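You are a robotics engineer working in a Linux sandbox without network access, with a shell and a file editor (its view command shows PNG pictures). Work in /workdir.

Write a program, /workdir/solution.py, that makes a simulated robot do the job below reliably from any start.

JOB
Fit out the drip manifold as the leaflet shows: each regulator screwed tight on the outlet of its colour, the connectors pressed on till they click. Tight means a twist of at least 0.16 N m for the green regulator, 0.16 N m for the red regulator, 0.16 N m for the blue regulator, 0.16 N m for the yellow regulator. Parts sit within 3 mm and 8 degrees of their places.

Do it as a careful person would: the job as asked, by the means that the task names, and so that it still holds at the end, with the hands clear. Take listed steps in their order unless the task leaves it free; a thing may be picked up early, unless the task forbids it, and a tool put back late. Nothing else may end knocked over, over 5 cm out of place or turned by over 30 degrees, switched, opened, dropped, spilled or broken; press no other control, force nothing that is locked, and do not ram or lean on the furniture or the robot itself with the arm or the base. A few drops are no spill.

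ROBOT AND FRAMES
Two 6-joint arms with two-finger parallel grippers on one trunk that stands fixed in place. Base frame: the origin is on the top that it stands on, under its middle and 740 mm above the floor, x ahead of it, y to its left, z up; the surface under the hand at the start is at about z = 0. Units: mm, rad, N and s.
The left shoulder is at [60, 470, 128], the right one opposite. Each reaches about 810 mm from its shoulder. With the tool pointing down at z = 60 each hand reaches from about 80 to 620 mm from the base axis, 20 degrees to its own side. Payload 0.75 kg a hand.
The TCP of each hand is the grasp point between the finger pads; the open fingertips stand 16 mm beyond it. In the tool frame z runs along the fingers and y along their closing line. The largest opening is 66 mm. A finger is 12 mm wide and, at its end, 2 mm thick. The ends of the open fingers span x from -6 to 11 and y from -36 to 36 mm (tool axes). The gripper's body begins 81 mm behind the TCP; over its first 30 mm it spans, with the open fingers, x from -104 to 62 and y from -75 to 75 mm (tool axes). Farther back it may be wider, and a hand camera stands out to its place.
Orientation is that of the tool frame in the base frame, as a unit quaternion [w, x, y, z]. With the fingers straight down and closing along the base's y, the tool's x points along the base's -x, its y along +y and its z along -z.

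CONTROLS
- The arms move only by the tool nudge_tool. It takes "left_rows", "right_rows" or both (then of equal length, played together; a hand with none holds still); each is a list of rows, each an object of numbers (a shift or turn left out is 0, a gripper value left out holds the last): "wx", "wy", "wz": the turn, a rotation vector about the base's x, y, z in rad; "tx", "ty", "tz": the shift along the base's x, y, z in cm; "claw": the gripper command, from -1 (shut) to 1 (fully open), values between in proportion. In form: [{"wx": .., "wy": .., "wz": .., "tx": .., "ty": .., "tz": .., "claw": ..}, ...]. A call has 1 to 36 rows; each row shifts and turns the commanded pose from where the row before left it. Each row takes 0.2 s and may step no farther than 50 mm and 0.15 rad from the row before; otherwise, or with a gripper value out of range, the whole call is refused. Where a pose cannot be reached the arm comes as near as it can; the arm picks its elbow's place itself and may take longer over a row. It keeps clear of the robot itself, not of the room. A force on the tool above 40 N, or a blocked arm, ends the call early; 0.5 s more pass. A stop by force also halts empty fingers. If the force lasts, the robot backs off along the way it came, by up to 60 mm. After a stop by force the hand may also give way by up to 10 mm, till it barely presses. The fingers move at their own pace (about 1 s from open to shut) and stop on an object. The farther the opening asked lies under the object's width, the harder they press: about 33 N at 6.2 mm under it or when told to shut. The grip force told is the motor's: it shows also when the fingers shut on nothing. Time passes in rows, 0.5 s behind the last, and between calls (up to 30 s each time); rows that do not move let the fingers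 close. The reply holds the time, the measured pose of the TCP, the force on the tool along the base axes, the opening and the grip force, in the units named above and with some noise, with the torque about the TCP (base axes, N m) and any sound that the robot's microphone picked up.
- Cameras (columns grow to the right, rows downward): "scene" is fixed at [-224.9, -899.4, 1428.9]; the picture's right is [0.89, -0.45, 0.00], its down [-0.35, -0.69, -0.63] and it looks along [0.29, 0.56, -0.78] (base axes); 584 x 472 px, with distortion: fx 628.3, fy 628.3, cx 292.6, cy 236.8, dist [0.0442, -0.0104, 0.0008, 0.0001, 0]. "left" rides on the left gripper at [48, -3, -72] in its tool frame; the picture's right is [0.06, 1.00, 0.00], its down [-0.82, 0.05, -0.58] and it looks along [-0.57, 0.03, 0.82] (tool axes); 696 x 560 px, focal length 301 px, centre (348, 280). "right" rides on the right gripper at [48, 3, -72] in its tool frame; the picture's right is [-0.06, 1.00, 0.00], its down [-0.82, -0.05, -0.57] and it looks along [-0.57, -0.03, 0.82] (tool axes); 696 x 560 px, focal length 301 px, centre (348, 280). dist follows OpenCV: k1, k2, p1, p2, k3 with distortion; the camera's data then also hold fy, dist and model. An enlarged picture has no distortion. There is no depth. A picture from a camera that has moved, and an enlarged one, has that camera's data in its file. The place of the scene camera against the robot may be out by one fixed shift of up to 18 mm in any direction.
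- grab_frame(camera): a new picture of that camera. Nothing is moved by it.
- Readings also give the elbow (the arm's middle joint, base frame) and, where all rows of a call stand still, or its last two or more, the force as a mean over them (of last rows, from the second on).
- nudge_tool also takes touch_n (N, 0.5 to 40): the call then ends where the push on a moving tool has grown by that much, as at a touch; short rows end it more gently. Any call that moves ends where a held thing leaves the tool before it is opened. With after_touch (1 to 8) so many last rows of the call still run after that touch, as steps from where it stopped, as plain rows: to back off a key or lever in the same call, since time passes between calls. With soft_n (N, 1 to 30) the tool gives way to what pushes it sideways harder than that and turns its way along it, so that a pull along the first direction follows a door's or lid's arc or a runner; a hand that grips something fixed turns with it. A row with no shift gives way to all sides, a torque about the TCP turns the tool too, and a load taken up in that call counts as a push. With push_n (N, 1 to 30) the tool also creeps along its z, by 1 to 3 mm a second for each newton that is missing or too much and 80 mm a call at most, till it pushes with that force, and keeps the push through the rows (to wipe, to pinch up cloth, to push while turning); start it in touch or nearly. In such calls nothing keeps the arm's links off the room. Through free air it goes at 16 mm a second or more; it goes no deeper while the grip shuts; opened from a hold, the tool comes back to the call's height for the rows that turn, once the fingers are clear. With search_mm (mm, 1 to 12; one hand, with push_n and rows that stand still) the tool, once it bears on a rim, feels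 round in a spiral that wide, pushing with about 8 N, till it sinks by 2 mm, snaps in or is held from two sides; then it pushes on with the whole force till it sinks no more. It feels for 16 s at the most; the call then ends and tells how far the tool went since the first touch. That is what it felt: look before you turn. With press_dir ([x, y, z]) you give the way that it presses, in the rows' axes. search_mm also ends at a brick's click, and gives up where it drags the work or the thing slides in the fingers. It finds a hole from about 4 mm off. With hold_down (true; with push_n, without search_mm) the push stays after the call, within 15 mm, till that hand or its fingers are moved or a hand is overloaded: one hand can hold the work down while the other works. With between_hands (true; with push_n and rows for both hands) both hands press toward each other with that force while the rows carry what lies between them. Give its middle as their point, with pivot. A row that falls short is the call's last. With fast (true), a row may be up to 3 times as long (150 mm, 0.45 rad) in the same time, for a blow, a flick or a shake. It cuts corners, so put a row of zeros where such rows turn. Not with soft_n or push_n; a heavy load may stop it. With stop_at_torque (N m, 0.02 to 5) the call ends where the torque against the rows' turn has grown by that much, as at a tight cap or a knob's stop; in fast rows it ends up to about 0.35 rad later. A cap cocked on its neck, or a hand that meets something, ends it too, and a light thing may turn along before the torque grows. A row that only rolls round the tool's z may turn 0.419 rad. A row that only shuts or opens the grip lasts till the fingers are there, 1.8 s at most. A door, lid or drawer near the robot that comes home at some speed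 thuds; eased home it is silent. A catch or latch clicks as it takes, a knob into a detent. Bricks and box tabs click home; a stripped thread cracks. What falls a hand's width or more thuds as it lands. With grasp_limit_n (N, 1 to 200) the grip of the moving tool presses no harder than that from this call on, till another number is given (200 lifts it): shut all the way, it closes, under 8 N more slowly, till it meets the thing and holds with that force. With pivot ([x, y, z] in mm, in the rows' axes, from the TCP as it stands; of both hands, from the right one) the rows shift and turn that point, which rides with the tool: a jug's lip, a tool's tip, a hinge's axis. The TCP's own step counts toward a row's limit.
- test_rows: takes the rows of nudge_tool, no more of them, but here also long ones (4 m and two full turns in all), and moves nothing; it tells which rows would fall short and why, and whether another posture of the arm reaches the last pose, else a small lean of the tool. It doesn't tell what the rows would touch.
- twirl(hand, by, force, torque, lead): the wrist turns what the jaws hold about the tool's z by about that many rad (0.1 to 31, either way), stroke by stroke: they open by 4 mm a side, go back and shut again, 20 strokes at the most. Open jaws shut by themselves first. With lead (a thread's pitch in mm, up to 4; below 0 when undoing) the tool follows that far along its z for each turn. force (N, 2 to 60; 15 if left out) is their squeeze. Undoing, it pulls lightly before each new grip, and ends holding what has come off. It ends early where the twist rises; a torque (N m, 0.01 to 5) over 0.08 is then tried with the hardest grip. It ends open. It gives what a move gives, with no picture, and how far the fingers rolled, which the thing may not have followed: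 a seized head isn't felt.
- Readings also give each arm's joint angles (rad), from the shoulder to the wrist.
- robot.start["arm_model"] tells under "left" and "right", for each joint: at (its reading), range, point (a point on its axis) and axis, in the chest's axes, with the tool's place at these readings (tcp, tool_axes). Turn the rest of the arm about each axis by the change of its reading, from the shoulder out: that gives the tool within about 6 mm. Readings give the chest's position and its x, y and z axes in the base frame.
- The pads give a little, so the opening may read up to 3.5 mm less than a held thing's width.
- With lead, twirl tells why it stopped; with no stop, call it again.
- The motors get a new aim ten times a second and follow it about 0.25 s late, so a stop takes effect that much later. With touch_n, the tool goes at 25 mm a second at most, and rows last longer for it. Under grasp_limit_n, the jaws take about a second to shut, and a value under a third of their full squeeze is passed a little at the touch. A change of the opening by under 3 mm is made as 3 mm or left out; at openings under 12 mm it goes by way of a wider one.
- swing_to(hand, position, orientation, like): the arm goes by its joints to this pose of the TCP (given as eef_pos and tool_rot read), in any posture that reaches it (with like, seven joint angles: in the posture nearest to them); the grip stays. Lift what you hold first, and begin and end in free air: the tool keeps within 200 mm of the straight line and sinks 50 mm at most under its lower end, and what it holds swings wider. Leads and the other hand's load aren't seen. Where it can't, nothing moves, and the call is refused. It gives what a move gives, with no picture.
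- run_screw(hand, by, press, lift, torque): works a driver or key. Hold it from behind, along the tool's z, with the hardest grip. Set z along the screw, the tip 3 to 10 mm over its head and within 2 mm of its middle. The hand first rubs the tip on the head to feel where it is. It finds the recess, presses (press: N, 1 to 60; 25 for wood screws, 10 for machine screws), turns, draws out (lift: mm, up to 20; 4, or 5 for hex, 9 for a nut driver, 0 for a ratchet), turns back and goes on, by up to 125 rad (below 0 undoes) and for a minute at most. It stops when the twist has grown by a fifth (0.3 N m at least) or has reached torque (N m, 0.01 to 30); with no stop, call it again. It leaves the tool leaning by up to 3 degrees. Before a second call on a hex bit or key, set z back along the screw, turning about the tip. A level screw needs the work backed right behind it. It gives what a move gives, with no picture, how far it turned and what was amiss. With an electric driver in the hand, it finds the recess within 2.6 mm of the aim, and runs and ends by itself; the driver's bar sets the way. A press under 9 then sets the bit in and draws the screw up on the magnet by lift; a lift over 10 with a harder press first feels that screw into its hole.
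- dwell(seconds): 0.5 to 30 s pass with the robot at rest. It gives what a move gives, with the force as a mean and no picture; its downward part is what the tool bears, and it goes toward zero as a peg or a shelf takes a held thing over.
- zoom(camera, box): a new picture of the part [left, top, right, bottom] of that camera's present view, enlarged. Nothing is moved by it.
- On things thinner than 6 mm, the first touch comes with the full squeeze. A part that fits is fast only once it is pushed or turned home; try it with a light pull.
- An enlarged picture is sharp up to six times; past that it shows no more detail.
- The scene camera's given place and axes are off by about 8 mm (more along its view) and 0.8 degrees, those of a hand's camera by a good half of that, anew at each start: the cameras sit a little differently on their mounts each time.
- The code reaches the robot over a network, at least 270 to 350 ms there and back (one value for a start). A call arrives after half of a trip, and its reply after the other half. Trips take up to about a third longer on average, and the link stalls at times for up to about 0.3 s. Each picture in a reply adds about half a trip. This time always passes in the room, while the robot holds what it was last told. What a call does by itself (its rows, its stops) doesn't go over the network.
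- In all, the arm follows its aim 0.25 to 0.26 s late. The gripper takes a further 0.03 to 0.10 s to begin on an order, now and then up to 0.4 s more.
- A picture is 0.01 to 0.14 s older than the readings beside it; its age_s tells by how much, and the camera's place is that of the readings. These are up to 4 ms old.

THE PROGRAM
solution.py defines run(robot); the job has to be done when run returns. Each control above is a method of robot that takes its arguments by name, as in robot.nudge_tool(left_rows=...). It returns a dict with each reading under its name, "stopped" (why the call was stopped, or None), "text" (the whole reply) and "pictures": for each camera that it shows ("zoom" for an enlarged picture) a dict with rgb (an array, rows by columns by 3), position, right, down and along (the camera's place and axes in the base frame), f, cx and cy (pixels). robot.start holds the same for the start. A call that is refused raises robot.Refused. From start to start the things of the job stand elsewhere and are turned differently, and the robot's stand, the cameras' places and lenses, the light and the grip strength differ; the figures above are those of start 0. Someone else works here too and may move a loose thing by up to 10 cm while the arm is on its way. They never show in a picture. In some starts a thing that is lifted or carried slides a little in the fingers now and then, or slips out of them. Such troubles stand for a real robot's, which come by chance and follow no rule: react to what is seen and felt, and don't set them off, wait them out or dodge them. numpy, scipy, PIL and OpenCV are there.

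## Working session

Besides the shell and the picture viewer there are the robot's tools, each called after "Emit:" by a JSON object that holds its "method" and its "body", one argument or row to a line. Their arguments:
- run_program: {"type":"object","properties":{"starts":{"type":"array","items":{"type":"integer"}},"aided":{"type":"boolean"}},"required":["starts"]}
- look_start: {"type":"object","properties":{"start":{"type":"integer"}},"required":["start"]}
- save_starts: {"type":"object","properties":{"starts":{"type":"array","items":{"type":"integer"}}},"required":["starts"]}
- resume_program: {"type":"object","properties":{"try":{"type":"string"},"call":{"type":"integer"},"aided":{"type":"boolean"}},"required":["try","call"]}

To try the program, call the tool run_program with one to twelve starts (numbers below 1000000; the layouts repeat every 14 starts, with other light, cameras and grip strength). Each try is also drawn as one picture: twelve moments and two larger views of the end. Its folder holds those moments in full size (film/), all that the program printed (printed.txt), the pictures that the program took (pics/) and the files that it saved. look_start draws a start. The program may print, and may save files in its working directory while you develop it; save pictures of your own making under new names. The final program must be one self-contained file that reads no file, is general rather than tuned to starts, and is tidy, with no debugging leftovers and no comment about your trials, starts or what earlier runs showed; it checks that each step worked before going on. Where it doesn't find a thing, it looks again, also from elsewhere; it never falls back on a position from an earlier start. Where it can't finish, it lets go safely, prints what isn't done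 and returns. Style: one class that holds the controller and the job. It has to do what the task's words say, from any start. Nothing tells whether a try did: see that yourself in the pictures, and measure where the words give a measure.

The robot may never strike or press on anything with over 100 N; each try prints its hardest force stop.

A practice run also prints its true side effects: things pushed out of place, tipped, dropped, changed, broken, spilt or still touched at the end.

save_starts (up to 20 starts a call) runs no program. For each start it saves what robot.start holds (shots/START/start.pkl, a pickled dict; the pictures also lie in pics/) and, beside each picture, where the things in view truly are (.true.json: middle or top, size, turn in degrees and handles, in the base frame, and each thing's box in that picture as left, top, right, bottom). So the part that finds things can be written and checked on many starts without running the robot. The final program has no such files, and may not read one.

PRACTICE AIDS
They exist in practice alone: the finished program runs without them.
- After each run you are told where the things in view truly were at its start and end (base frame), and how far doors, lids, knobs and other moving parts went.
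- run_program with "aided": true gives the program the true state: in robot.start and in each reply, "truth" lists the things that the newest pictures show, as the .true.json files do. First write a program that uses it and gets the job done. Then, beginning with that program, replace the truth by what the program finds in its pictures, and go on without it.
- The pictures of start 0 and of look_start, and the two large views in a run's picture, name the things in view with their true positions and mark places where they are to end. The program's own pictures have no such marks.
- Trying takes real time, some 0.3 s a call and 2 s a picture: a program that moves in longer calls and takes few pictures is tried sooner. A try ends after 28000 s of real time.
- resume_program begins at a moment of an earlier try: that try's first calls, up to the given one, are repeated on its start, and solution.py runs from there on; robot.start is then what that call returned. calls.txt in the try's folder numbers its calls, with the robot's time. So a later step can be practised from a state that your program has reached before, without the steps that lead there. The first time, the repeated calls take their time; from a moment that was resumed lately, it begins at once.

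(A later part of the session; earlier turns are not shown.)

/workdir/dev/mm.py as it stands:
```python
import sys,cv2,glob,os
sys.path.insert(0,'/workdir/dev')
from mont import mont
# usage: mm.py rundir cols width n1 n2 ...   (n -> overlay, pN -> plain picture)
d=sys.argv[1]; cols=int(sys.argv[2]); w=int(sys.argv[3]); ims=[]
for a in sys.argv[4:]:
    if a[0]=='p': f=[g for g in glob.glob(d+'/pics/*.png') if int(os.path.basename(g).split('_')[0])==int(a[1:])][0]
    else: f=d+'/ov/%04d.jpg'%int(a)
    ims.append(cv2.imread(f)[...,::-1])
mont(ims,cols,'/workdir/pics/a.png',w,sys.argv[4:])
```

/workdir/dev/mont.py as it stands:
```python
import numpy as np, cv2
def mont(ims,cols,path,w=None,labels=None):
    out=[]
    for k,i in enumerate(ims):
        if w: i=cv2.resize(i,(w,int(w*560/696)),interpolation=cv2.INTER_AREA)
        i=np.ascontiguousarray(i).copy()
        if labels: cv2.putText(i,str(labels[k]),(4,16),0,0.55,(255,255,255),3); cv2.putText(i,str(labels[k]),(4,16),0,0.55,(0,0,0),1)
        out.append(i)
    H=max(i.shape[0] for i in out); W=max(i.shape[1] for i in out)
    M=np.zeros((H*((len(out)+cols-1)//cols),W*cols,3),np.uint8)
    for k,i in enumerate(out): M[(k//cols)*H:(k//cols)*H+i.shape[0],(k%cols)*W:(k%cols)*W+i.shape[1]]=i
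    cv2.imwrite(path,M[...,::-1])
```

```bash
cd /workdir/runs/009_start0; grep -E '^\[|^\{' printed.txt | cut -c1-420; grep -A3 'fingers rolled:' printed.txt | grep -v '^{' | head -30; cat calls.txt | tail -16; python3 /workdir/dev/mm.py . 3 520 169 171 173 177 181 183
```

```text
[153 204]     glide l [ 0.    0.   97.26] -> [-1.47  0.81  1.07] [ 0.22  0.37 -0.07] F [0.6, -0.1, -2.6] 
[154 206]     glide l [  59.82 -279.66    1.07] -> [-0.45 -2.1  -0.03] [-0.15  0.36  0.25] F [-3.0, 4.5, -1.3] 
[155 206]   fit left col0.57 reg0.77 man0.95 man0.91 man0.96 cpu 0.12
[155 206] in hand [ 0.42  0.28 40.  ] [ -0.17  -0.35 -57.3 ] miss [ -0.97  -2.32 -22.12]
[156 209]     glide l [ -1.05  -2.26 -12.12] -> [-2.82  2.84 -5.63] [0.27 0.11 0.18] F [-0.8, 0.3, 0.8] 
[157 210]     glide l [-2.82  2.84 -5.63] -> [ 1.47 -0.23  5.83] [-0.62 -0.21 -0.18] F [1.8, -2.9, 0.2] 
[158 211]     glide l [ 1.47 -0.23  5.83] -> [ 1.42 -0.36  3.93] [-0.74 -0.33 -0.09] F [-0.2, 2.3, -1.4] 
[159 213]     glide l [ 1.42 -0.36  3.93] -> [-0.17  0.51  3.73] [-0.28  0.01 -0.19] F [1.3, -2.2, -1.6] 
[160 214]     glide l [-0.17  0.51  3.73] -> [-0.26  0.11  3.36] [-0.42 -0.11  0.38] F [0.8, -1.7, -3.0] 
[161 214]   fit left reg0.79 man0.93 man0.90 man0.95 cpu 0.14
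[161 214] in hand [ 0.43  0.27 39.99] [ -0.18  -0.32 -57.3 ] miss [ 0.07 -0.01 -6.71]
[162 216]     glide l [ 0.05  0.28 -3.71] -> [-0.41  0.88 -4.21] [0.4  0.3  0.19] F [3.1, -5.6, -1.1] 
[163 217]     glide l [-0.41  0.88 -4.21] -> [ 0.56  0.36 -1.03] [ 0.52  0.06 -0.01] F [2.1, -4.1, -0.9] 
[164 218]     glide l [ 0.56  0.36 -1.03] -> [ 0.29 -0.15 -1.26] [ 0.41 -0.05 -0.02] F [1.0, -2.1, -0.8] 
[165 218]   fit left reg0.78 man0.94 man0.96 man0.94 cpu 0.15
[165 218] lined up: miss [ 0.33  0.21 -4.28]
[166 220]     glide l [ 0.33 -0.06 -4.  ] -> [ 0.74 -0.74 -5.1 ] [ 0.26  0.01 -0.  ] F [-0.1, 0.5, -0.1] 
[167 221]     glide l [ 0.74 -0.74 -4.  ] -> [-0.85  0.53 -4.01] [0.72 0.23 0.01] F [-0.3, 0.0, 1.7] 
[168 222]     glide l [-0.85  0.53 -4.  ] -> [-1.34 -0.16  0.16] [0.03 0.24 0.02] F [0.2, -0.8, -0.3] 
[169 224]     glide l [-1.34 -0.16 -4.  ] -> [-0.74 -0.96  0.9 ] [-0.08  0.01  0.07] F [0.7, -1.0, 1.3] 
[170 225]     glide l [-0.74 -0.96 -4.  ] -> [-0.63 -0.14 -1.6 ] [-0.18  0.12 -0.38] F [1.1, 0.9, 0.9] 
[171 226]     glide l [-0.63 -0.14 -4.  ] -> [ 0.19  0.   -0.81] [-0.07  0.12  0.01] F [-0.1, -0.1, 1.7] 
[172 227]     glide l [ 0.19  0.   -4.  ] -> [-0.    0.51 -0.99] [-0.06  0.11  0.04] F [-0.2, 0.0, 0.8] 
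[173 228]     glide l [-0.    0.51 -4.  ] -> [ 0.36 -0.08  2.2 ] [0.05 0.21 0.1 ] F [0.9, -1.1, 0.5] 
[174 230]     glide l [ 0.36 -0.08 -2.03] -> [ 0.26 -0.1  -1.98] [0.05 0.09 0.1 ] F [-0.9, 2.5, 4.9] 
[175 230]   fit left reg0.77 man1.00 man0.73 man1.00 cpu 0.10
[175 230] before [-0.19 -0.12 16.  ] 0.7673167
[175 230] checkpoint onthread
{'stopped': None, 't': 261.7, 'left_eef_pos': [274.4, 60.2, 129.8], 'left_tool_rot': [0.011, 0.99, 0.135, -0.029], 'left_contact_force': [1.4, -2.7, -0.2], 'left_mean force': [2.58, -3.97, 0.68], 'left_ft_torque': [0.03, -0.04, -0.02], 'left_finger_gap': 65.9, 'left_finger_force': 0.0, 'left_joint angles': [1.063, 0.384, 0.0, 1.37, 0.061, 1.388, -1.82], 'left_elbow': [142.0, 324.0, 384.0], 'fingers rolled': 6.004, 's
[177 262]   fit left reg0.81 man0.97 man0.98 man0.96 fin0.86 cpu 0.14
[177 262] after [ 0.31  0.15 14.29] [-0.21 -0.01 57.3 ] 0.81401277 tool [-2.26 -1.18 59.82] [ -0.45   0.05 -57.3 ] 65.9
{'stopped': None, 't': 304.2, 'left_eef_pos': [273.7, 59.7, 122.4], 'left_tool_rot': [0.008, 0.982, 0.188, -0.025], 'left_contact_force': [0.7, -1.4, 1.3], 'left_mean force': [0.93, -1.59, 1.81], 'left_ft_torque': [0.11, 0.08, 0.01], 'left_finger_gap': 65.9, 'left_finger_force': 0.1, 'left_joint angles': [1.068, 0.389, 0.0, 1.388, 0.052, 1.365, -1.705], 'left_elbow': [140.9, 322.0, 383.0], 'fingers rolled': 6.004, 's
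[179 304]   fit left reg0.70 man1.00 man0.90 man0.96 fin0.99 cpu 0.14
[179 304] after [ 0.54  0.29 12.59] [-0.5  -0.12 57.3 ] 0.703222 tool [-2.53 -1.68 52.61] [  0.06   0.31 -57.3 ] 65.9
{'stopped': None, 't': 334.9, 'left_eef_pos': [277.3, 62.9, 118.4], 'left_tool_rot': [-0.003, 0.939, 0.342, -0.03], 'left_contact_force': [-1.1, 1.6, -1.2], 'left_mean force': [-0.96, 1.75, -2.52], 'left_ft_torque': [-0.1, -0.04, -0.02], 'left_finger_gap': 54.0, 'left_finger_force': 0.2, 'left_joint angles': [1.056, 0.398, 0.0, 1.386, 0.059, 1.372, -1.4], 'left_elbow': [144.2, 321.0, 381.1], 'fingers rolled': 6.004, 
[181 335]   fit left reg0.72 man1.00 man0.88 man0.98 man1.00 fin1.00 cpu 0.15
[181 335] after [ 0.56  0.3  10.8 ] [-0.49 -0.22 57.3 ] 0.7185092 tool [ 0.89  1.54 48.17] [ -0.73   0.97 -57.29] 54.0
{'stopped': 'the twist at the wrist rose to the torque asked for', 't': 362.6, 'left_eef_pos': [275.5, 60.4, 116.6], 'left_tool_rot': [0.001, 0.943, 0.333, -0.027], 'left_contact_force': [0.1, -0.1, -0.2], 'left_mean force': [-0.19, 0.04, -0.54], 'left_ft_torque': [-0.06, 0.0, 0.02], 'left_finger_gap': 53.6, 'left_finger_force': 0.1, 'left_joint angles': [1.063, 0.398, 0.0, 1.393, 0.054, 1.358, -1.412], 'left_elbow':
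[183 363]   fit left reg0.69 man1.00 man0.90 man0.98 man1.00 fin1.00 cpu 0.12
[183 363] after [0.7  0.73 9.53] [-0.7  -0.63 57.29] 0.6866602 tool [-0.78 -1.25 46.49] [ -0.24   0.63 -57.3 ] 53.6
[183 363] checkpoint tight
fingers rolled: 6.004
strokes: 3
[177 262]   fit left reg0.81 man0.97 man0.98 man0.96 fin0.86 cpu 0.14
--
fingers rolled: 6.004
strokes: 3
[179 304]   fit left reg0.70 man1.00 man0.90 man0.96 fin0.99 cpu 0.14
--
fingers rolled: 6.004
strokes: 3
[181 335]   fit left reg0.72 man1.00 man0.88 man0.98 man1.00 fin1.00 cpu 0.15
--
fingers rolled: 3.473
strokes: 3
stopped: the twist at the wrist rose to the torque asked for
168 222.3 s nudge_tool
169 223.5 s nudge_tool
170 224.7 s nudge_tool
171 226.0 s nudge_tool
172 227.2 s nudge_tool
173 228.5 s nudge_tool
174 229.8 s nudge_tool
175 230.1 s zoom
176 261.7 s twirl
177 262.0 s zoom
178 304.2 s twirl
179 304.6 s zoom
180 334.9 s twirl
181 335.2 s zoom
182 362.6 s twirl
183 362.9 s zoom[ WARN:0@0.014] global loadsave.cpp:275 findDecoder imread_('./ov/0169.jpg'): can't open/read file: check file path/integrity
Traceback (most recent call last):
  File "/workdir/dev/mm.py", line 9, in <module>
    ims.append(cv2.imread(f)[...,::-1])
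               ~~~~~~~~~~~~~^^^^^^^^^^
TypeError: 'NoneType' object is not subscriptable
```

View /workdir/pics/a.png

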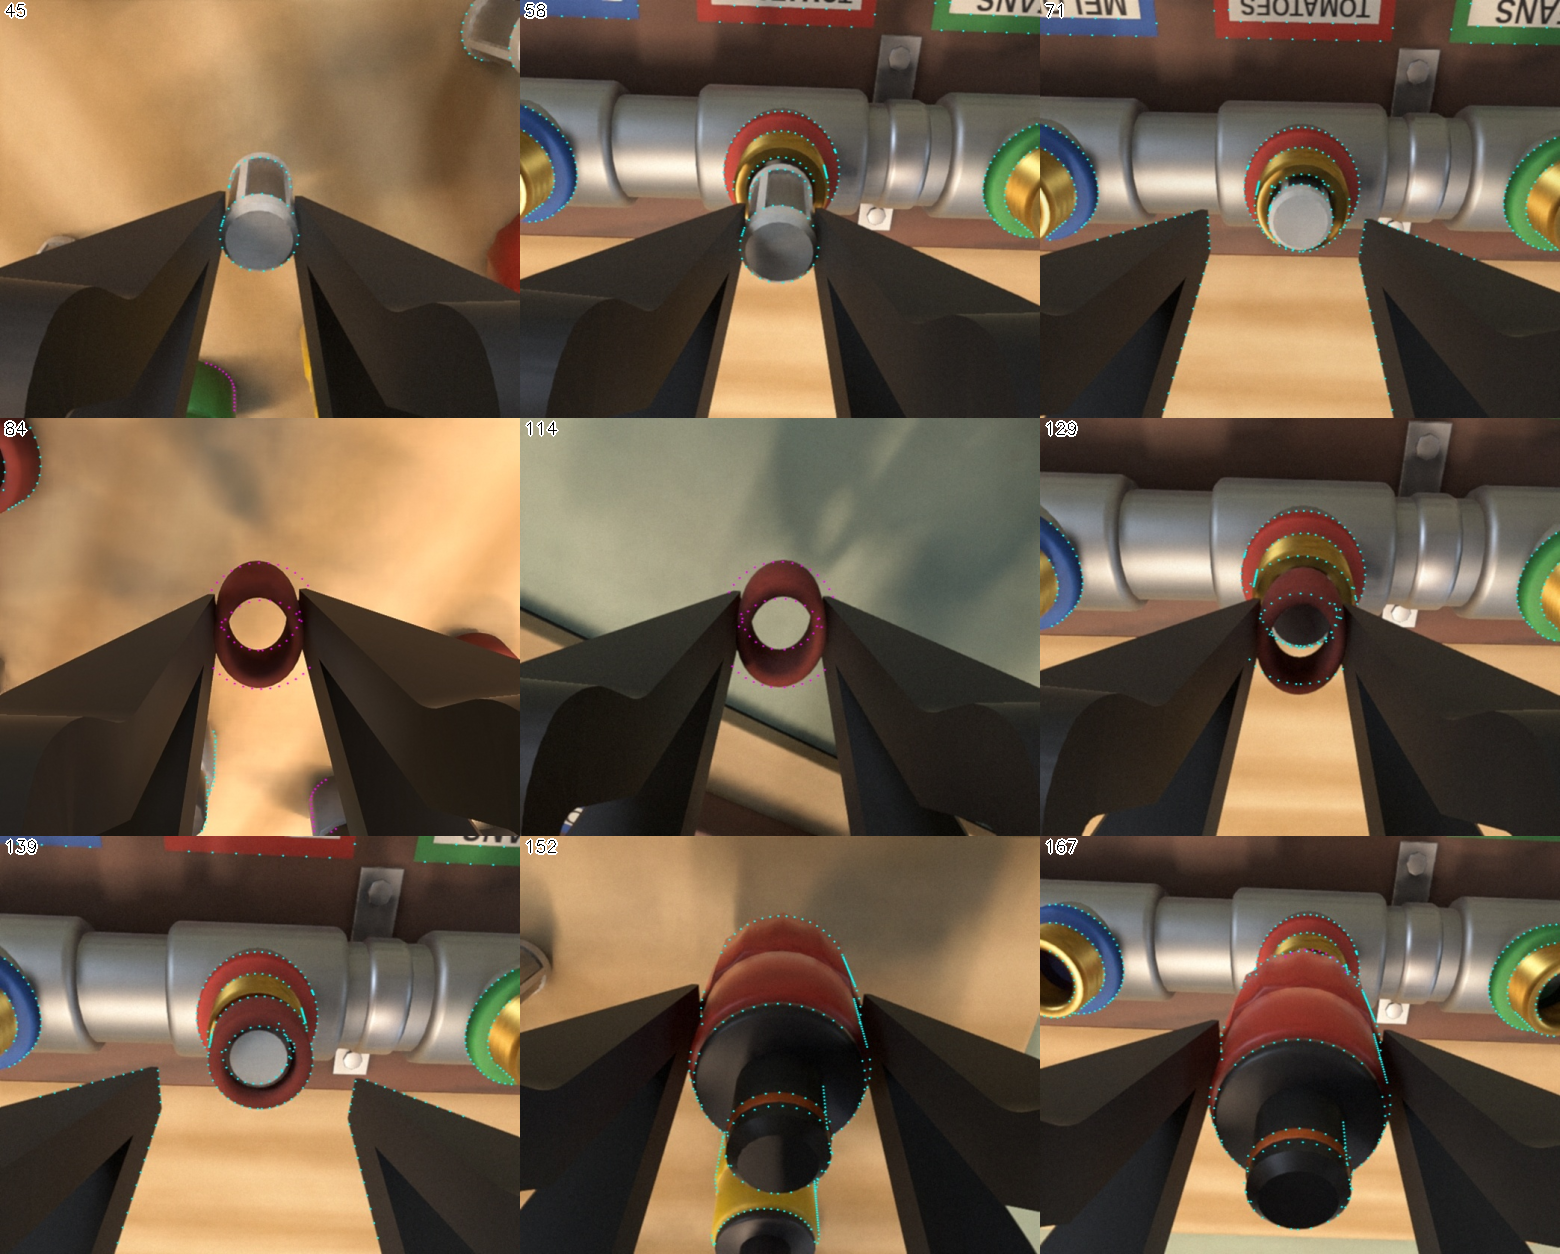

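```bash
cd /workdir; wc -l src/*.py; cat dev/build.sh; cat src/a_head.py src/b_geom.py
```

```text
   87 src/a_head.py
  273 src/b_geom.py
  409 src/c_est.py
  156 src/d_move.py
  101 src/e_job.py
   18 src/exp.py
   78 src/z_dev.py
 1122 total
#!/bin/bash
cd /workdir/src; cat a_head.py b_geom.py c_est.py d_move.py e_job.py z_dev.py ${1:-exp.py} > /workdir/solution.py; python3 -m py_compile /workdir/solution.py && wc -l /workdir/solution.py
"""Fit out the drip manifold: strainers, collars, regulators, then hose connectors.

The arms' readings are some millimetres and degrees off, so one Kalman filter holds the errors of
both arms, the cameras' mounts and the poses of all things.  Each picture corrects it by fitting
the things' outlines to the edges that it shows.  Lengths are in mm, angles in rad.
"""
from types import SimpleNamespace as Record

import cv2
import numpy as np
from scipy.spatial.transform import Rotation

HANDS = {"left": 1, "right": -1}
JOINTS = [0, 1, 3, 4, 5, 6]
COLOURS = ("green", "red", "blue", "yellow")
UP = np.array([0.0, 0.0, 1.0])
EYE = np.eye(3)
POINTING_DOWN = np.diag([-1.0, 1.0, -1.0])
TIP = 16.0        # from the TCP to the fingertips
WRIST = 200.0     # from the TCP back to the wrist's centre
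STRETCH = 596.0   # from the shoulder to the wrist's centre, at the most
BOARD = 9.0       # top of the board over the table
GOOD_MATCH = 0.42   # share of an outline that must lie on edges for it to be trusted
FOUND_MATCH = 0.5   # and for a thing to count as found anew

# An arm's unknowns, with their spreads: joint offsets, sag of shoulder and elbow, shift of the
# stand, what is left over at the tool (it fades as the arm moves on), and the camera's mount.
OFFSETS, SAG, STAND, SLACK, MOUNT = (slice(0, 6), slice(6, 8), slice(8, 11), slice(11, 17),
                                     slice(17, 23))
ARM_SPREAD = np.r_[0.03, 0.015, 0.015, [0.06] * 3, [0.015] * 2, [8.0] * 3,
                   [0.5] * 3, [0.003] * 3, [5.0] * 3, [0.008] * 3]

# Profiles of the round things, from the foot up.  A row: radius, height, fillet, how its circle
# shows (1 as a silhouette, 2 as a change of colour too), and whether the wall above it shows.
PROFILES = {
    "strainer": [(0, 0.4, 0, 0, 0), (8.0, 0.4, 1, 1, 1), (7.9, 3, 0, 0, 0), (7.3, 3.1, 0, 0, 0),
                 (7.3, 26.5, 0, 0, 0), (7.8, 26.6, 0, 2, 1), (8.0, 30.6, 0, 1, 0),
                 (6.55, 32.2, 0, 1, 0), (0, 32.2, 0, 0, 0)],
    "collar": [(10, 0, 0, 0, 0), (12.4, 0, 1, 1, 1), (12.4, 11.6, 1.2, 1, 0),
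               (8.7, 12.4, 1.2, 1, 0), (8.7, 0, 1, 1, 0), (10, 0, 0, 0, 0)],
    "regulator": [(0, 0.25, 0, 0, 0), (17.6, 0.25, 0.5, 1, 1), (18.25, 22.25, 0.5, 1, 0),
                  (17.1, 22.35, 0, 0, 1), (16.85, 45.5, 1, 1, 0), (15.2, 46.5, 0, 2, 0),
                  (15.5, 49.6, 1, 1, 0), (7.8, 49.6, 0, 0, 1), (7.6, 61.9, 0, 0, 0),
                  (8.3, 62.0, 0, 2, 0), (8.2, 65.1, 0, 2, 0), (7.65, 65.2, 0, 0, 1),
                  (7.75, 66.7, 0, 1, 0), (6.0, 68.5, 0, 1, 0), (0, 68.5, 0, 0, 0)],
    "connector": [(0, 0.1, 0, 0, 0), (14.2, 0.1, 0.3, 1, 1), (14.7, 17.4, 0, 1, 0),
                  (12.95, 20.6, 0, 2, 1), (13.3, 32.6, 0, 1, 0), (6.25, 35, 0, 0, 1),
                  (6.6, 51, 0, 1, 1), (5.2, 56.6, 0, 1, 0), (0, 56.6, 0, 0, 0)],
    "outlet": [(0, -0.3, 0, 0, 0), (17.15, -0.3, 1.5, 1, 1), (17.15, 7.65, 1.5, 1, 0),
               (12.9, 6.85, 0, 2, 1), (12.85, 21, 1.5, 1, 0), (9.25, 23.2, 1.5, 1, 0),
               (9, 1, 0, 0, 0), (0, 1, 0, 0, 0)],
}

# The manifold's frame lies on the board under its middle; y runs along the pipe.
OUTLETS = np.array([[0.0, y, 60.0] for y in (120, 40, -40, -120)])
LABEL = np.array([-47.55, 0.0, -41.7])          # middle of a label, from its outlet
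LABEL_FRAMES = ((9.6, 30.1), (4.7, 25.2))       # half sizes of its coloured and its white field
PIPE_HEIGHT, PIPE_RADIUS = 37.0, 24.0

# A finger as half-spaces n . (x, y outward from the pad, z) <= limit, and its three clearest edges.
FINGER_NORMALS = np.array([[0, 0, 1], [0, 0, -1], [0, -1, -0.1], [0, 1, 0.46], [1, 0, 0.19],
                           [-1, 0, 0.37]])
FINGER_LIMITS = np.array([16.0, 81.0, -1.6, 9.1, 11.8, 7.3])
FINGER_EDGES = (((8.75, 0, 16), (-1.4, -0.11, 15.8), 10),
                ((-1.4, -0.11, 15.8), (-18.26, 4.61, -30), 30),
                ((8.34, 1.68, 16.23), (13.71, 14, -11.24), 20))

# Per kind of part: the colour that gives it away, with the height and the size of that patch; the
# grip (fingertips over the foot, offset along the tool's x, width, squeeze); its foot when it is
# fitted and the top of what it goes onto, both over the outlet's origin.
KINDS = {
    "strainer": Record(colour="white", patch=(31, 15), tips=21.0, offset=3.0, width=16, squeeze=10,
                       seat=1.0, mouth=22.5),
    "collar": Record(colour="red", patch=(8, 27), tips=3.0, offset=3.0, width=25, squeeze=6,
                     seat=22.0, mouth=33.0),
    "regulator": Record(colour=None, patch=(22, 42), tips=25.0, offset=0.0, width=34, squeeze=25,
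                        seat=8.0, mouth=34.5),
    "connector": Record(colour="dark", patch=(25, 40), tips=5.0, offset=1.5, width=29, squeeze=30,
                        seat=58.0, mouth=78.0),
}

# Viewpoints of the left hand (x, y, z, yaw), for a look at the middle and for a search of its side.
MANIFOLD_VIEWS = [(235, 130, 280, 0), (215, 190, 230, -0.45), (215, 50, 210, 0.25), (170, 150, 300, 0),
                  (330, 130, 280, 0), (300, 200, 280, -1.2), (420, 170, 240, 0)]
TABLE_VIEWS = [(250, 250, 230, 0), (340, 290, 220, 0.3), (420, 270, 220, 0)]


def unit(v):
    return v / np.maximum(np.linalg.norm(v, axis=-1, keepdims=True), 1e-12)


def length(v):
    return float(np.linalg.norm(v))


def turn(rotvec):
    return cv2.Rodrigues(np.asarray(rotvec, float))[0]


def rotvec(matrix):
    return Rotation.from_matrix(matrix).as_rotvec()


def between(a, b):
    """The least rotation that takes direction a to direction b."""
    cross = np.cross(a, b)
    return turn(unit(cross) * np.arctan2(length(cross), a @ b))


def downward(yaw):
    return turn(UP * yaw) @ POINTING_DOWN


def twists(point, axes):
    """Columns (v, w): shifts along the axes, then turns about them through the point."""
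    return np.block([[axes, np.cross(point, axes.T).T], [np.zeros((3, 3)), axes]])


def forward(model, joints, chest):
    """Points on the joints' axes, these axes and the tool's pose, as the motors read them."""
    rot, shift, points, axes = EYE, np.zeros(3), [], []
    for j, angle in zip(JOINTS, joints):
        point, axis = rot @ model["point"][j] + shift, unit(rot @ model["axis"][j])
        step = turn(axis * (angle - model["at"][j]))
        rot, shift = step @ rot, step @ (shift - point) + point
        points.append(point + chest)
        axes.append(axis)
    return Record(points=np.array(points), axes=np.array(axes),
                  tcp=rot @ model["tcp"] + shift + chest, rot=rot @ np.array(model["tool_axes"]).T)


def lathe(profile):
    """A solid of revolution: its profile, the walls' normals and a grid of what lies inside."""
    rows = np.array(profile, float)
    steps = np.diff(rows[:, :2], axis=0)
    radius, height = rows[:, :2].max(0)
    corners = np.c_[np.where(rows[:, 0] > 0, rows[:, 0], -3), rows[:, 1] + 2]
    grid = np.zeros((int(4 * height + 16), int(4 * radius + 8)), np.uint8)
    cv2.fillPoly(grid, [np.round(corners * 64).astype(np.int32)], 1, shift=4)
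    inside = cv2.distanceTransform(grid, cv2.DIST_L2, 3) > 1.8 + 1.2 * rows[:, 2].max()
    shape = Record(rows=rows, normals=unit(np.c_[steps[:, 1], -steps[:, 0]]), inside=inside,
                   radius=radius, height=height)
    shape.samples = {step: profile_samples(shape, step) for step in (1.0, 1.5, 2.2, 3.2)}
    return shape


def profile_samples(shape, step):
    """Places on the circles and on the walls of a shape where its outline may run."""
    circles, walls = [], []
    for k in range(1, len(shape.rows) - 1):
        corner, (fillet, mark, wall) = shape.rows[k, :2], shape.rows[k, 2:]
        below, above = shape.normals[k - 1], shape.normals[k]
        if mark:
            centre = corner - fillet * (below + above) / (1 + below @ above)
            convex = below[0] * above[1] - below[1] * above[0] > 0.05
            angles = np.linspace(-np.pi, np.pi, int(2 * np.pi * corner[0] / step), endpoint=False)
            circles += [(*centre, fillet, *below, *above, angle, mark, convex) for angle in angles]
        if wall:
            run = shape.rows[k + 1, :2] - corner
            places = np.arange(fillet + step / 2, length(run) - shape.rows[k + 1, 2], step)
            walls += [(*(corner + unit(run) * s), *above, side) for s in places for side in (1, -1)]
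    return np.array(circles), np.array(walls)


def outline(shape, eye, step):
    """Points and tangents of a shape's edges as seen from the eye, all in the shape's frame."""
    circles, walls = shape.samples[min(shape.samples, key=lambda s: abs(s - step))]
    distance = max(np.hypot(eye[0], eye[1]), 1e-6)
    below, above, angle = circles[:, 3:5], circles[:, 5:7], circles[:, 7]
    sight = unit(np.c_[distance * np.cos(angle) - circles[:, 0], eye[2] - circles[:, 1]])
    facing = np.c_[(sight * below).sum(1), (sight * above).sum(1)]
    rim = (facing.prod(1) < 0) & (circles[:, 9] > 0)
    grazing = np.c_[sight[:, 1], -sight[:, 0]]
    grazing *= np.sign((grazing * (below + above)).sum(1, keepdims=True))
    place = circles[:, :2] + circles[:, 2:3] * np.where(rim[:, None], grazing, unit(below + above))
    shown = rim | ((circles[:, 8] > 1) & (facing.min(1) > 0.12))
    cosine = (walls[:, 0] - walls[:, 3] * (eye[2] - walls[:, 1]) / walls[:, 2]) / distance
    sides = np.c_[walls[:, :2], walls[:, 4] * np.arccos(np.clip(cosine, -1, 1)),
                  -walls[:, 3], walls[:, 2], 0 * cosine]
    rows = np.r_[np.c_[place, angle, np.tile(UP, (len(angle), 1))][shown], sides[abs(cosine) < 0.98]]
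    angle = rows[:, 2] + np.arctan2(eye[1], eye[0])
    out = np.c_[np.cos(angle), np.sin(angle), 0 * angle]
    return (rows[:, :1] * out + rows[:, 1:2] * UP,
            rows[:, 3:4] * out + rows[:, 4:5] * UP + rows[:, 5:6] * np.cross(UP, out))


def straight_edges(edges):
    """Points and tangents along edges given as (one end, other end, number of points)."""
    points = [np.linspace(a, b, n + 2)[1:-1] for a, b, n in edges]
    tangents = [np.tile(unit(np.subtract(b, a)), (n, 1)) for a, b, n in edges]
    return np.concatenate(points), np.concatenate(tangents)


def label_edges(outlet):
    edges = []
    for x, y in LABEL_FRAMES:
        corners = outlet + LABEL + np.array([[x, y, 0], [-x, y, 0], [-x, -y, 0], [x, -y, 0]])
        edges += [(a, b, int(length(a - b) / 4)) for a, b in zip(corners, np.roll(corners, 1, 0))]
    return straight_edges(edges)


def finger_edges(gap):
    points, tangents = straight_edges(FINGER_EDGES)
    points[:, 1] += gap / 2
    return np.r_[points, points * [1, -1, 1]], np.r_[tangents, tangents * [1, -1, 1]]


def behind_shape(shape, points, eye):
    """Which points the shape hides from the eye, all in the shape's frame."""
    rays = unit(eye - points)
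    middle, reach = UP * shape.height / 2, np.hypot(shape.radius, shape.height / 2)
    nearest = ((middle - points) * rays).sum(1)
    near = np.linalg.norm(points + nearest[:, None] * rays - middle, axis=1) < reach
    near &= nearest > -reach
    hidden = np.zeros(len(points), bool)
    if near.any():
        along = nearest[near, None] + np.arange(-reach, reach, 0.8)
        probes = points[near, None] + along[..., None] * rays[near, None]
        rows, columns = shape.inside.shape
        row = np.clip((4 * probes[..., 2] + 8).astype(int), 0, rows - 1)
        column = np.minimum((4 * np.hypot(probes[..., 0], probes[..., 1])).astype(int), columns - 1)
        hidden[near] = (shape.inside[row, column] & (along > 0.5)).any(1)
    return hidden


def behind_fingers(points, eye, gap, margin):
    """Which points the fingers hide from the eye, all in the tool's frame."""
    hidden = np.zeros(len(points), bool)
    for side in (1, -1):
        start = points * [1, side, 1] - [0, gap / 2, 0]
        room = FINGER_LIMITS + margin - start @ FINGER_NORMALS.T
        rate = ((eye - points) * [1, side, 1]) @ FINGER_NORMALS.T + 1e-9
        enter = np.where(rate < 0, room / rate, 0).max(1)
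        leave = np.where(rate > 0, room / rate, 1).min(1)
        hidden |= enter < leave
    return hidden


def behind_pipe(points, eye):
    """Which points the pipe hides from the eye, all in the manifold's frame."""
    start = points[:, ::2] - [0, PIPE_HEIGHT]
    rays = unit(eye[::2] - points[:, ::2])
    nearest = -(start * rays).sum(1)
    miss = np.linalg.norm(start + nearest[:, None] * rays, axis=1)
    return (nearest > 0) & (miss < PIPE_RADIUS) & (abs(points[:, 1]) < 200)


def project(camera, points):
    local = (points - camera.eye) @ camera.axes
    depth = np.maximum(local[..., 2], 1e-3)
    return camera.centre + camera.f * local[..., :2] / depth[..., None], depth


def cast(camera, pixels, height):
    """Where the rays through these pixels meet a level plane."""
    rays = np.c_[(pixels - camera.centre) / camera.f, np.ones(len(pixels))] @ camera.axes.T
    return camera.eye + rays * ((height - camera.eye[2]) / np.minimum(rays[:, 2], -1e-3))[:, None]


def edge_normals(camera, points, tangents):
    """Pixels of edge points, the edges' normals, and how far a twist shifts them along these."""
    pixels, depth = project(camera, points)
    along = unit(project(camera, points + 0.05 * tangents)[0] - pixels)
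    normals = np.c_[along[:, 1], -along[:, 0]]
    slant = (normals * (pixels - camera.centre)).sum(1) / camera.f
    rate = np.c_[normals, -slant] * (camera.f / depth)[:, None] @ camera.axes.T
    return pixels, normals, np.c_[rate, np.cross(points, rate)]


def sample(image, pixels):
    pixels = np.asarray(pixels, np.float32)
    return cv2.remap(image, pixels[..., 0], pixels[..., 1], cv2.INTER_LINEAR,
                     borderMode=cv2.BORDER_REPLICATE)


def opponent_colours(rgb):
    mix = np.array([[0.33, 0.33, 0.33], [0.8, -0.8, 0], [0.45, 0.45, -0.9]], np.float32)
    return cv2.transform(cv2.GaussianBlur(rgb.astype(np.float32), (0, 0), 0.8), mix)


def nearest_edges(image, pixels, normals, radius):
    """For each pixel: how far along its normal an edge lies, and how distinct that is (0 to 1)."""
    steps = np.arange(-radius - 1, radius + 1.01, 0.5)
    line = pixels[:, None] + steps[:, None] * normals[:, None]
    aside = (normals[:, ::-1] * [-1.3, 1.3])[:, None]
    profile = (sample(image, line - aside) + sample(image, line) + sample(image, line + aside)) / 3
    rise = np.linalg.norm(profile[:, 2:] - profile[:, :-2], axis=2)
    before, here, after, steps = rise[:, :-2], rise[:, 1:-1], rise[:, 2:], steps[2:-2]
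    contrast = here / (profile[:, 2:-2, 0] + 35) * ((here >= before) & (here > after))
    best = np.arange(len(pixels)), (np.sqrt(contrast) * np.exp(-0.8 * (steps / radius) ** 2)).argmax(1)
    bend = np.minimum(before[best] - 2 * here[best] + after[best], -1e-6)
    offset = steps[best[1]] + np.clip(0.25 * (before[best] - after[best]) / bend, -0.25, 0.25)
    return offset, np.clip(contrast[best] / 0.07, 0, 1) ** 2


def edge_directions(image, scale):
    """Eight maps of the picture, resized: how much of an edge there is across each direction."""
    small = cv2.resize(image, None, fx=scale, fy=scale, interpolation=cv2.INTER_AREA)
    small = cv2.GaussianBlur(small, (0, 0), 0.8)
    dx, dy = cv2.Sobel(small, -1, 1, 0), cv2.Sobel(small, -1, 0, 1)
    norm = (8 * (small[..., 0] + 35)) ** -2
    xx, xy, yy = (cv2.transform(a * b, np.ones((1, 3))) * norm for a, b in ((dx, dx), (dx, dy), (dy, dy)))
    maps = np.stack([np.sqrt(np.clip(float(c * c) * xx + float(2 * c * s) * xy + float(s * s) * yy, 0, 0.005))
                     for c, s in zip(np.cos(np.arange(8) * np.pi / 8), np.sin(np.arange(8) * np.pi / 8))])
    return maps - maps.mean(0)


def best_shift(maps, pixels, normals, radius):
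    """The shift of an outline, within the radius, that lays it best on the edges; and its score."""
    every = slice(None, None, 1 + len(pixels) // 130)
    direction = np.round(np.arctan2(normals[every, 1], normals[every, 0]) * 8 / np.pi).astype(int) % 8
    u, v = np.round(pixels[every]).astype(int).T
    steps = np.arange(-int(radius), int(radius) + 1)
    rows = np.clip(v[:, None] + steps, 0, maps.shape[1] - 1)
    columns = np.clip(u[:, None] + steps, 0, maps.shape[2] - 1)
    score = maps[direction[:, None, None], rows[:, :, None], columns[:, None, :]].mean(0)
    score *= np.exp(-0.3 * (steps[:, None] ** 2 + steps ** 2) / radius ** 2)
    row, column = np.unravel_index(score.argmax(), score.shape)
    return np.array([steps[column], steps[row]], float), score.max()


def wood_colour(rgb):
    """The board's colour in this picture, or None where it shows too little of it."""
    pixels = rgb[::4, ::4].reshape(-1, 3) + 1.0
    warm, yellow = np.log(pixels[:, :2] / pixels[:, 1:]).T
    wood = (abs(warm - 0.28) < 0.2) & (abs(yellow - 0.38) < 0.28) & (pixels[:, 0] > 120)
    return np.median(pixels[wood], axis=0) if wood.mean() > 0.06 else None


def colour_masks(rgb, wood):
    """Where the picture shows each of the colours that matter, judged against the board's."""
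    logs = np.log((cv2.GaussianBlur(rgb, (0, 0), 0.8) + np.float32(8)) / (wood + 8).astype(np.float32))
    light, warm, yellow = logs.mean(2), logs[..., 0] - logs[..., 1], logs[..., 1] - logs[..., 2]
    standing_out = cv2.morphologyEx(logs[..., 2], cv2.MORPH_TOPHAT, np.ones((61, 61), np.uint8))
    return {"red": (warm > 0.3) & (yellow < 0.25),
            "green": (warm < -0.42) & (yellow > -0.05),
            "blue": (yellow < -0.55) & (warm < -0.2),
            "yellow": (yellow > 0.4) & (abs(warm) < 0.2),
            "white": (logs[..., 2] > 0.3) & (yellow < -0.16) & (standing_out > 0.3),
            "dark": (light < -0.6) & (yellow < -0.14) & (yellow > -0.55) & (warm < 0.03),
            "wood": (warm > -0.12) & (warm < 0.15) & (abs(yellow) < 0.2)}


def blobs(mask):
    """The convex hulls of a mask's patches, each with the number of pixels within its border."""
    closed = cv2.morphologyEx(mask.astype(np.uint8), cv2.MORPH_CLOSE, np.ones((3, 3), np.uint8))
    borders = cv2.findContours(closed, cv2.RETR_EXTERNAL, cv2.CHAIN_APPROX_SIMPLE)[0]
    return [(cv2.convexHull(border)[:, 0].astype(float), cv2.contourArea(border))
            for border in borders if cv2.contourArea(border) > 20]


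def footprint(camera, hull, height):
    """Middle, short side and long side of the rectangle round a blob laid on a level plane."""
    middle, sides, _ = cv2.minAreaRect(cast(camera, hull, height)[:, :2].astype(np.float32))
    return np.r_[middle, height], min(sides), max(sides)


SHAPES = {kind: lathe(profile) for kind, profile in PROFILES.items()}
```

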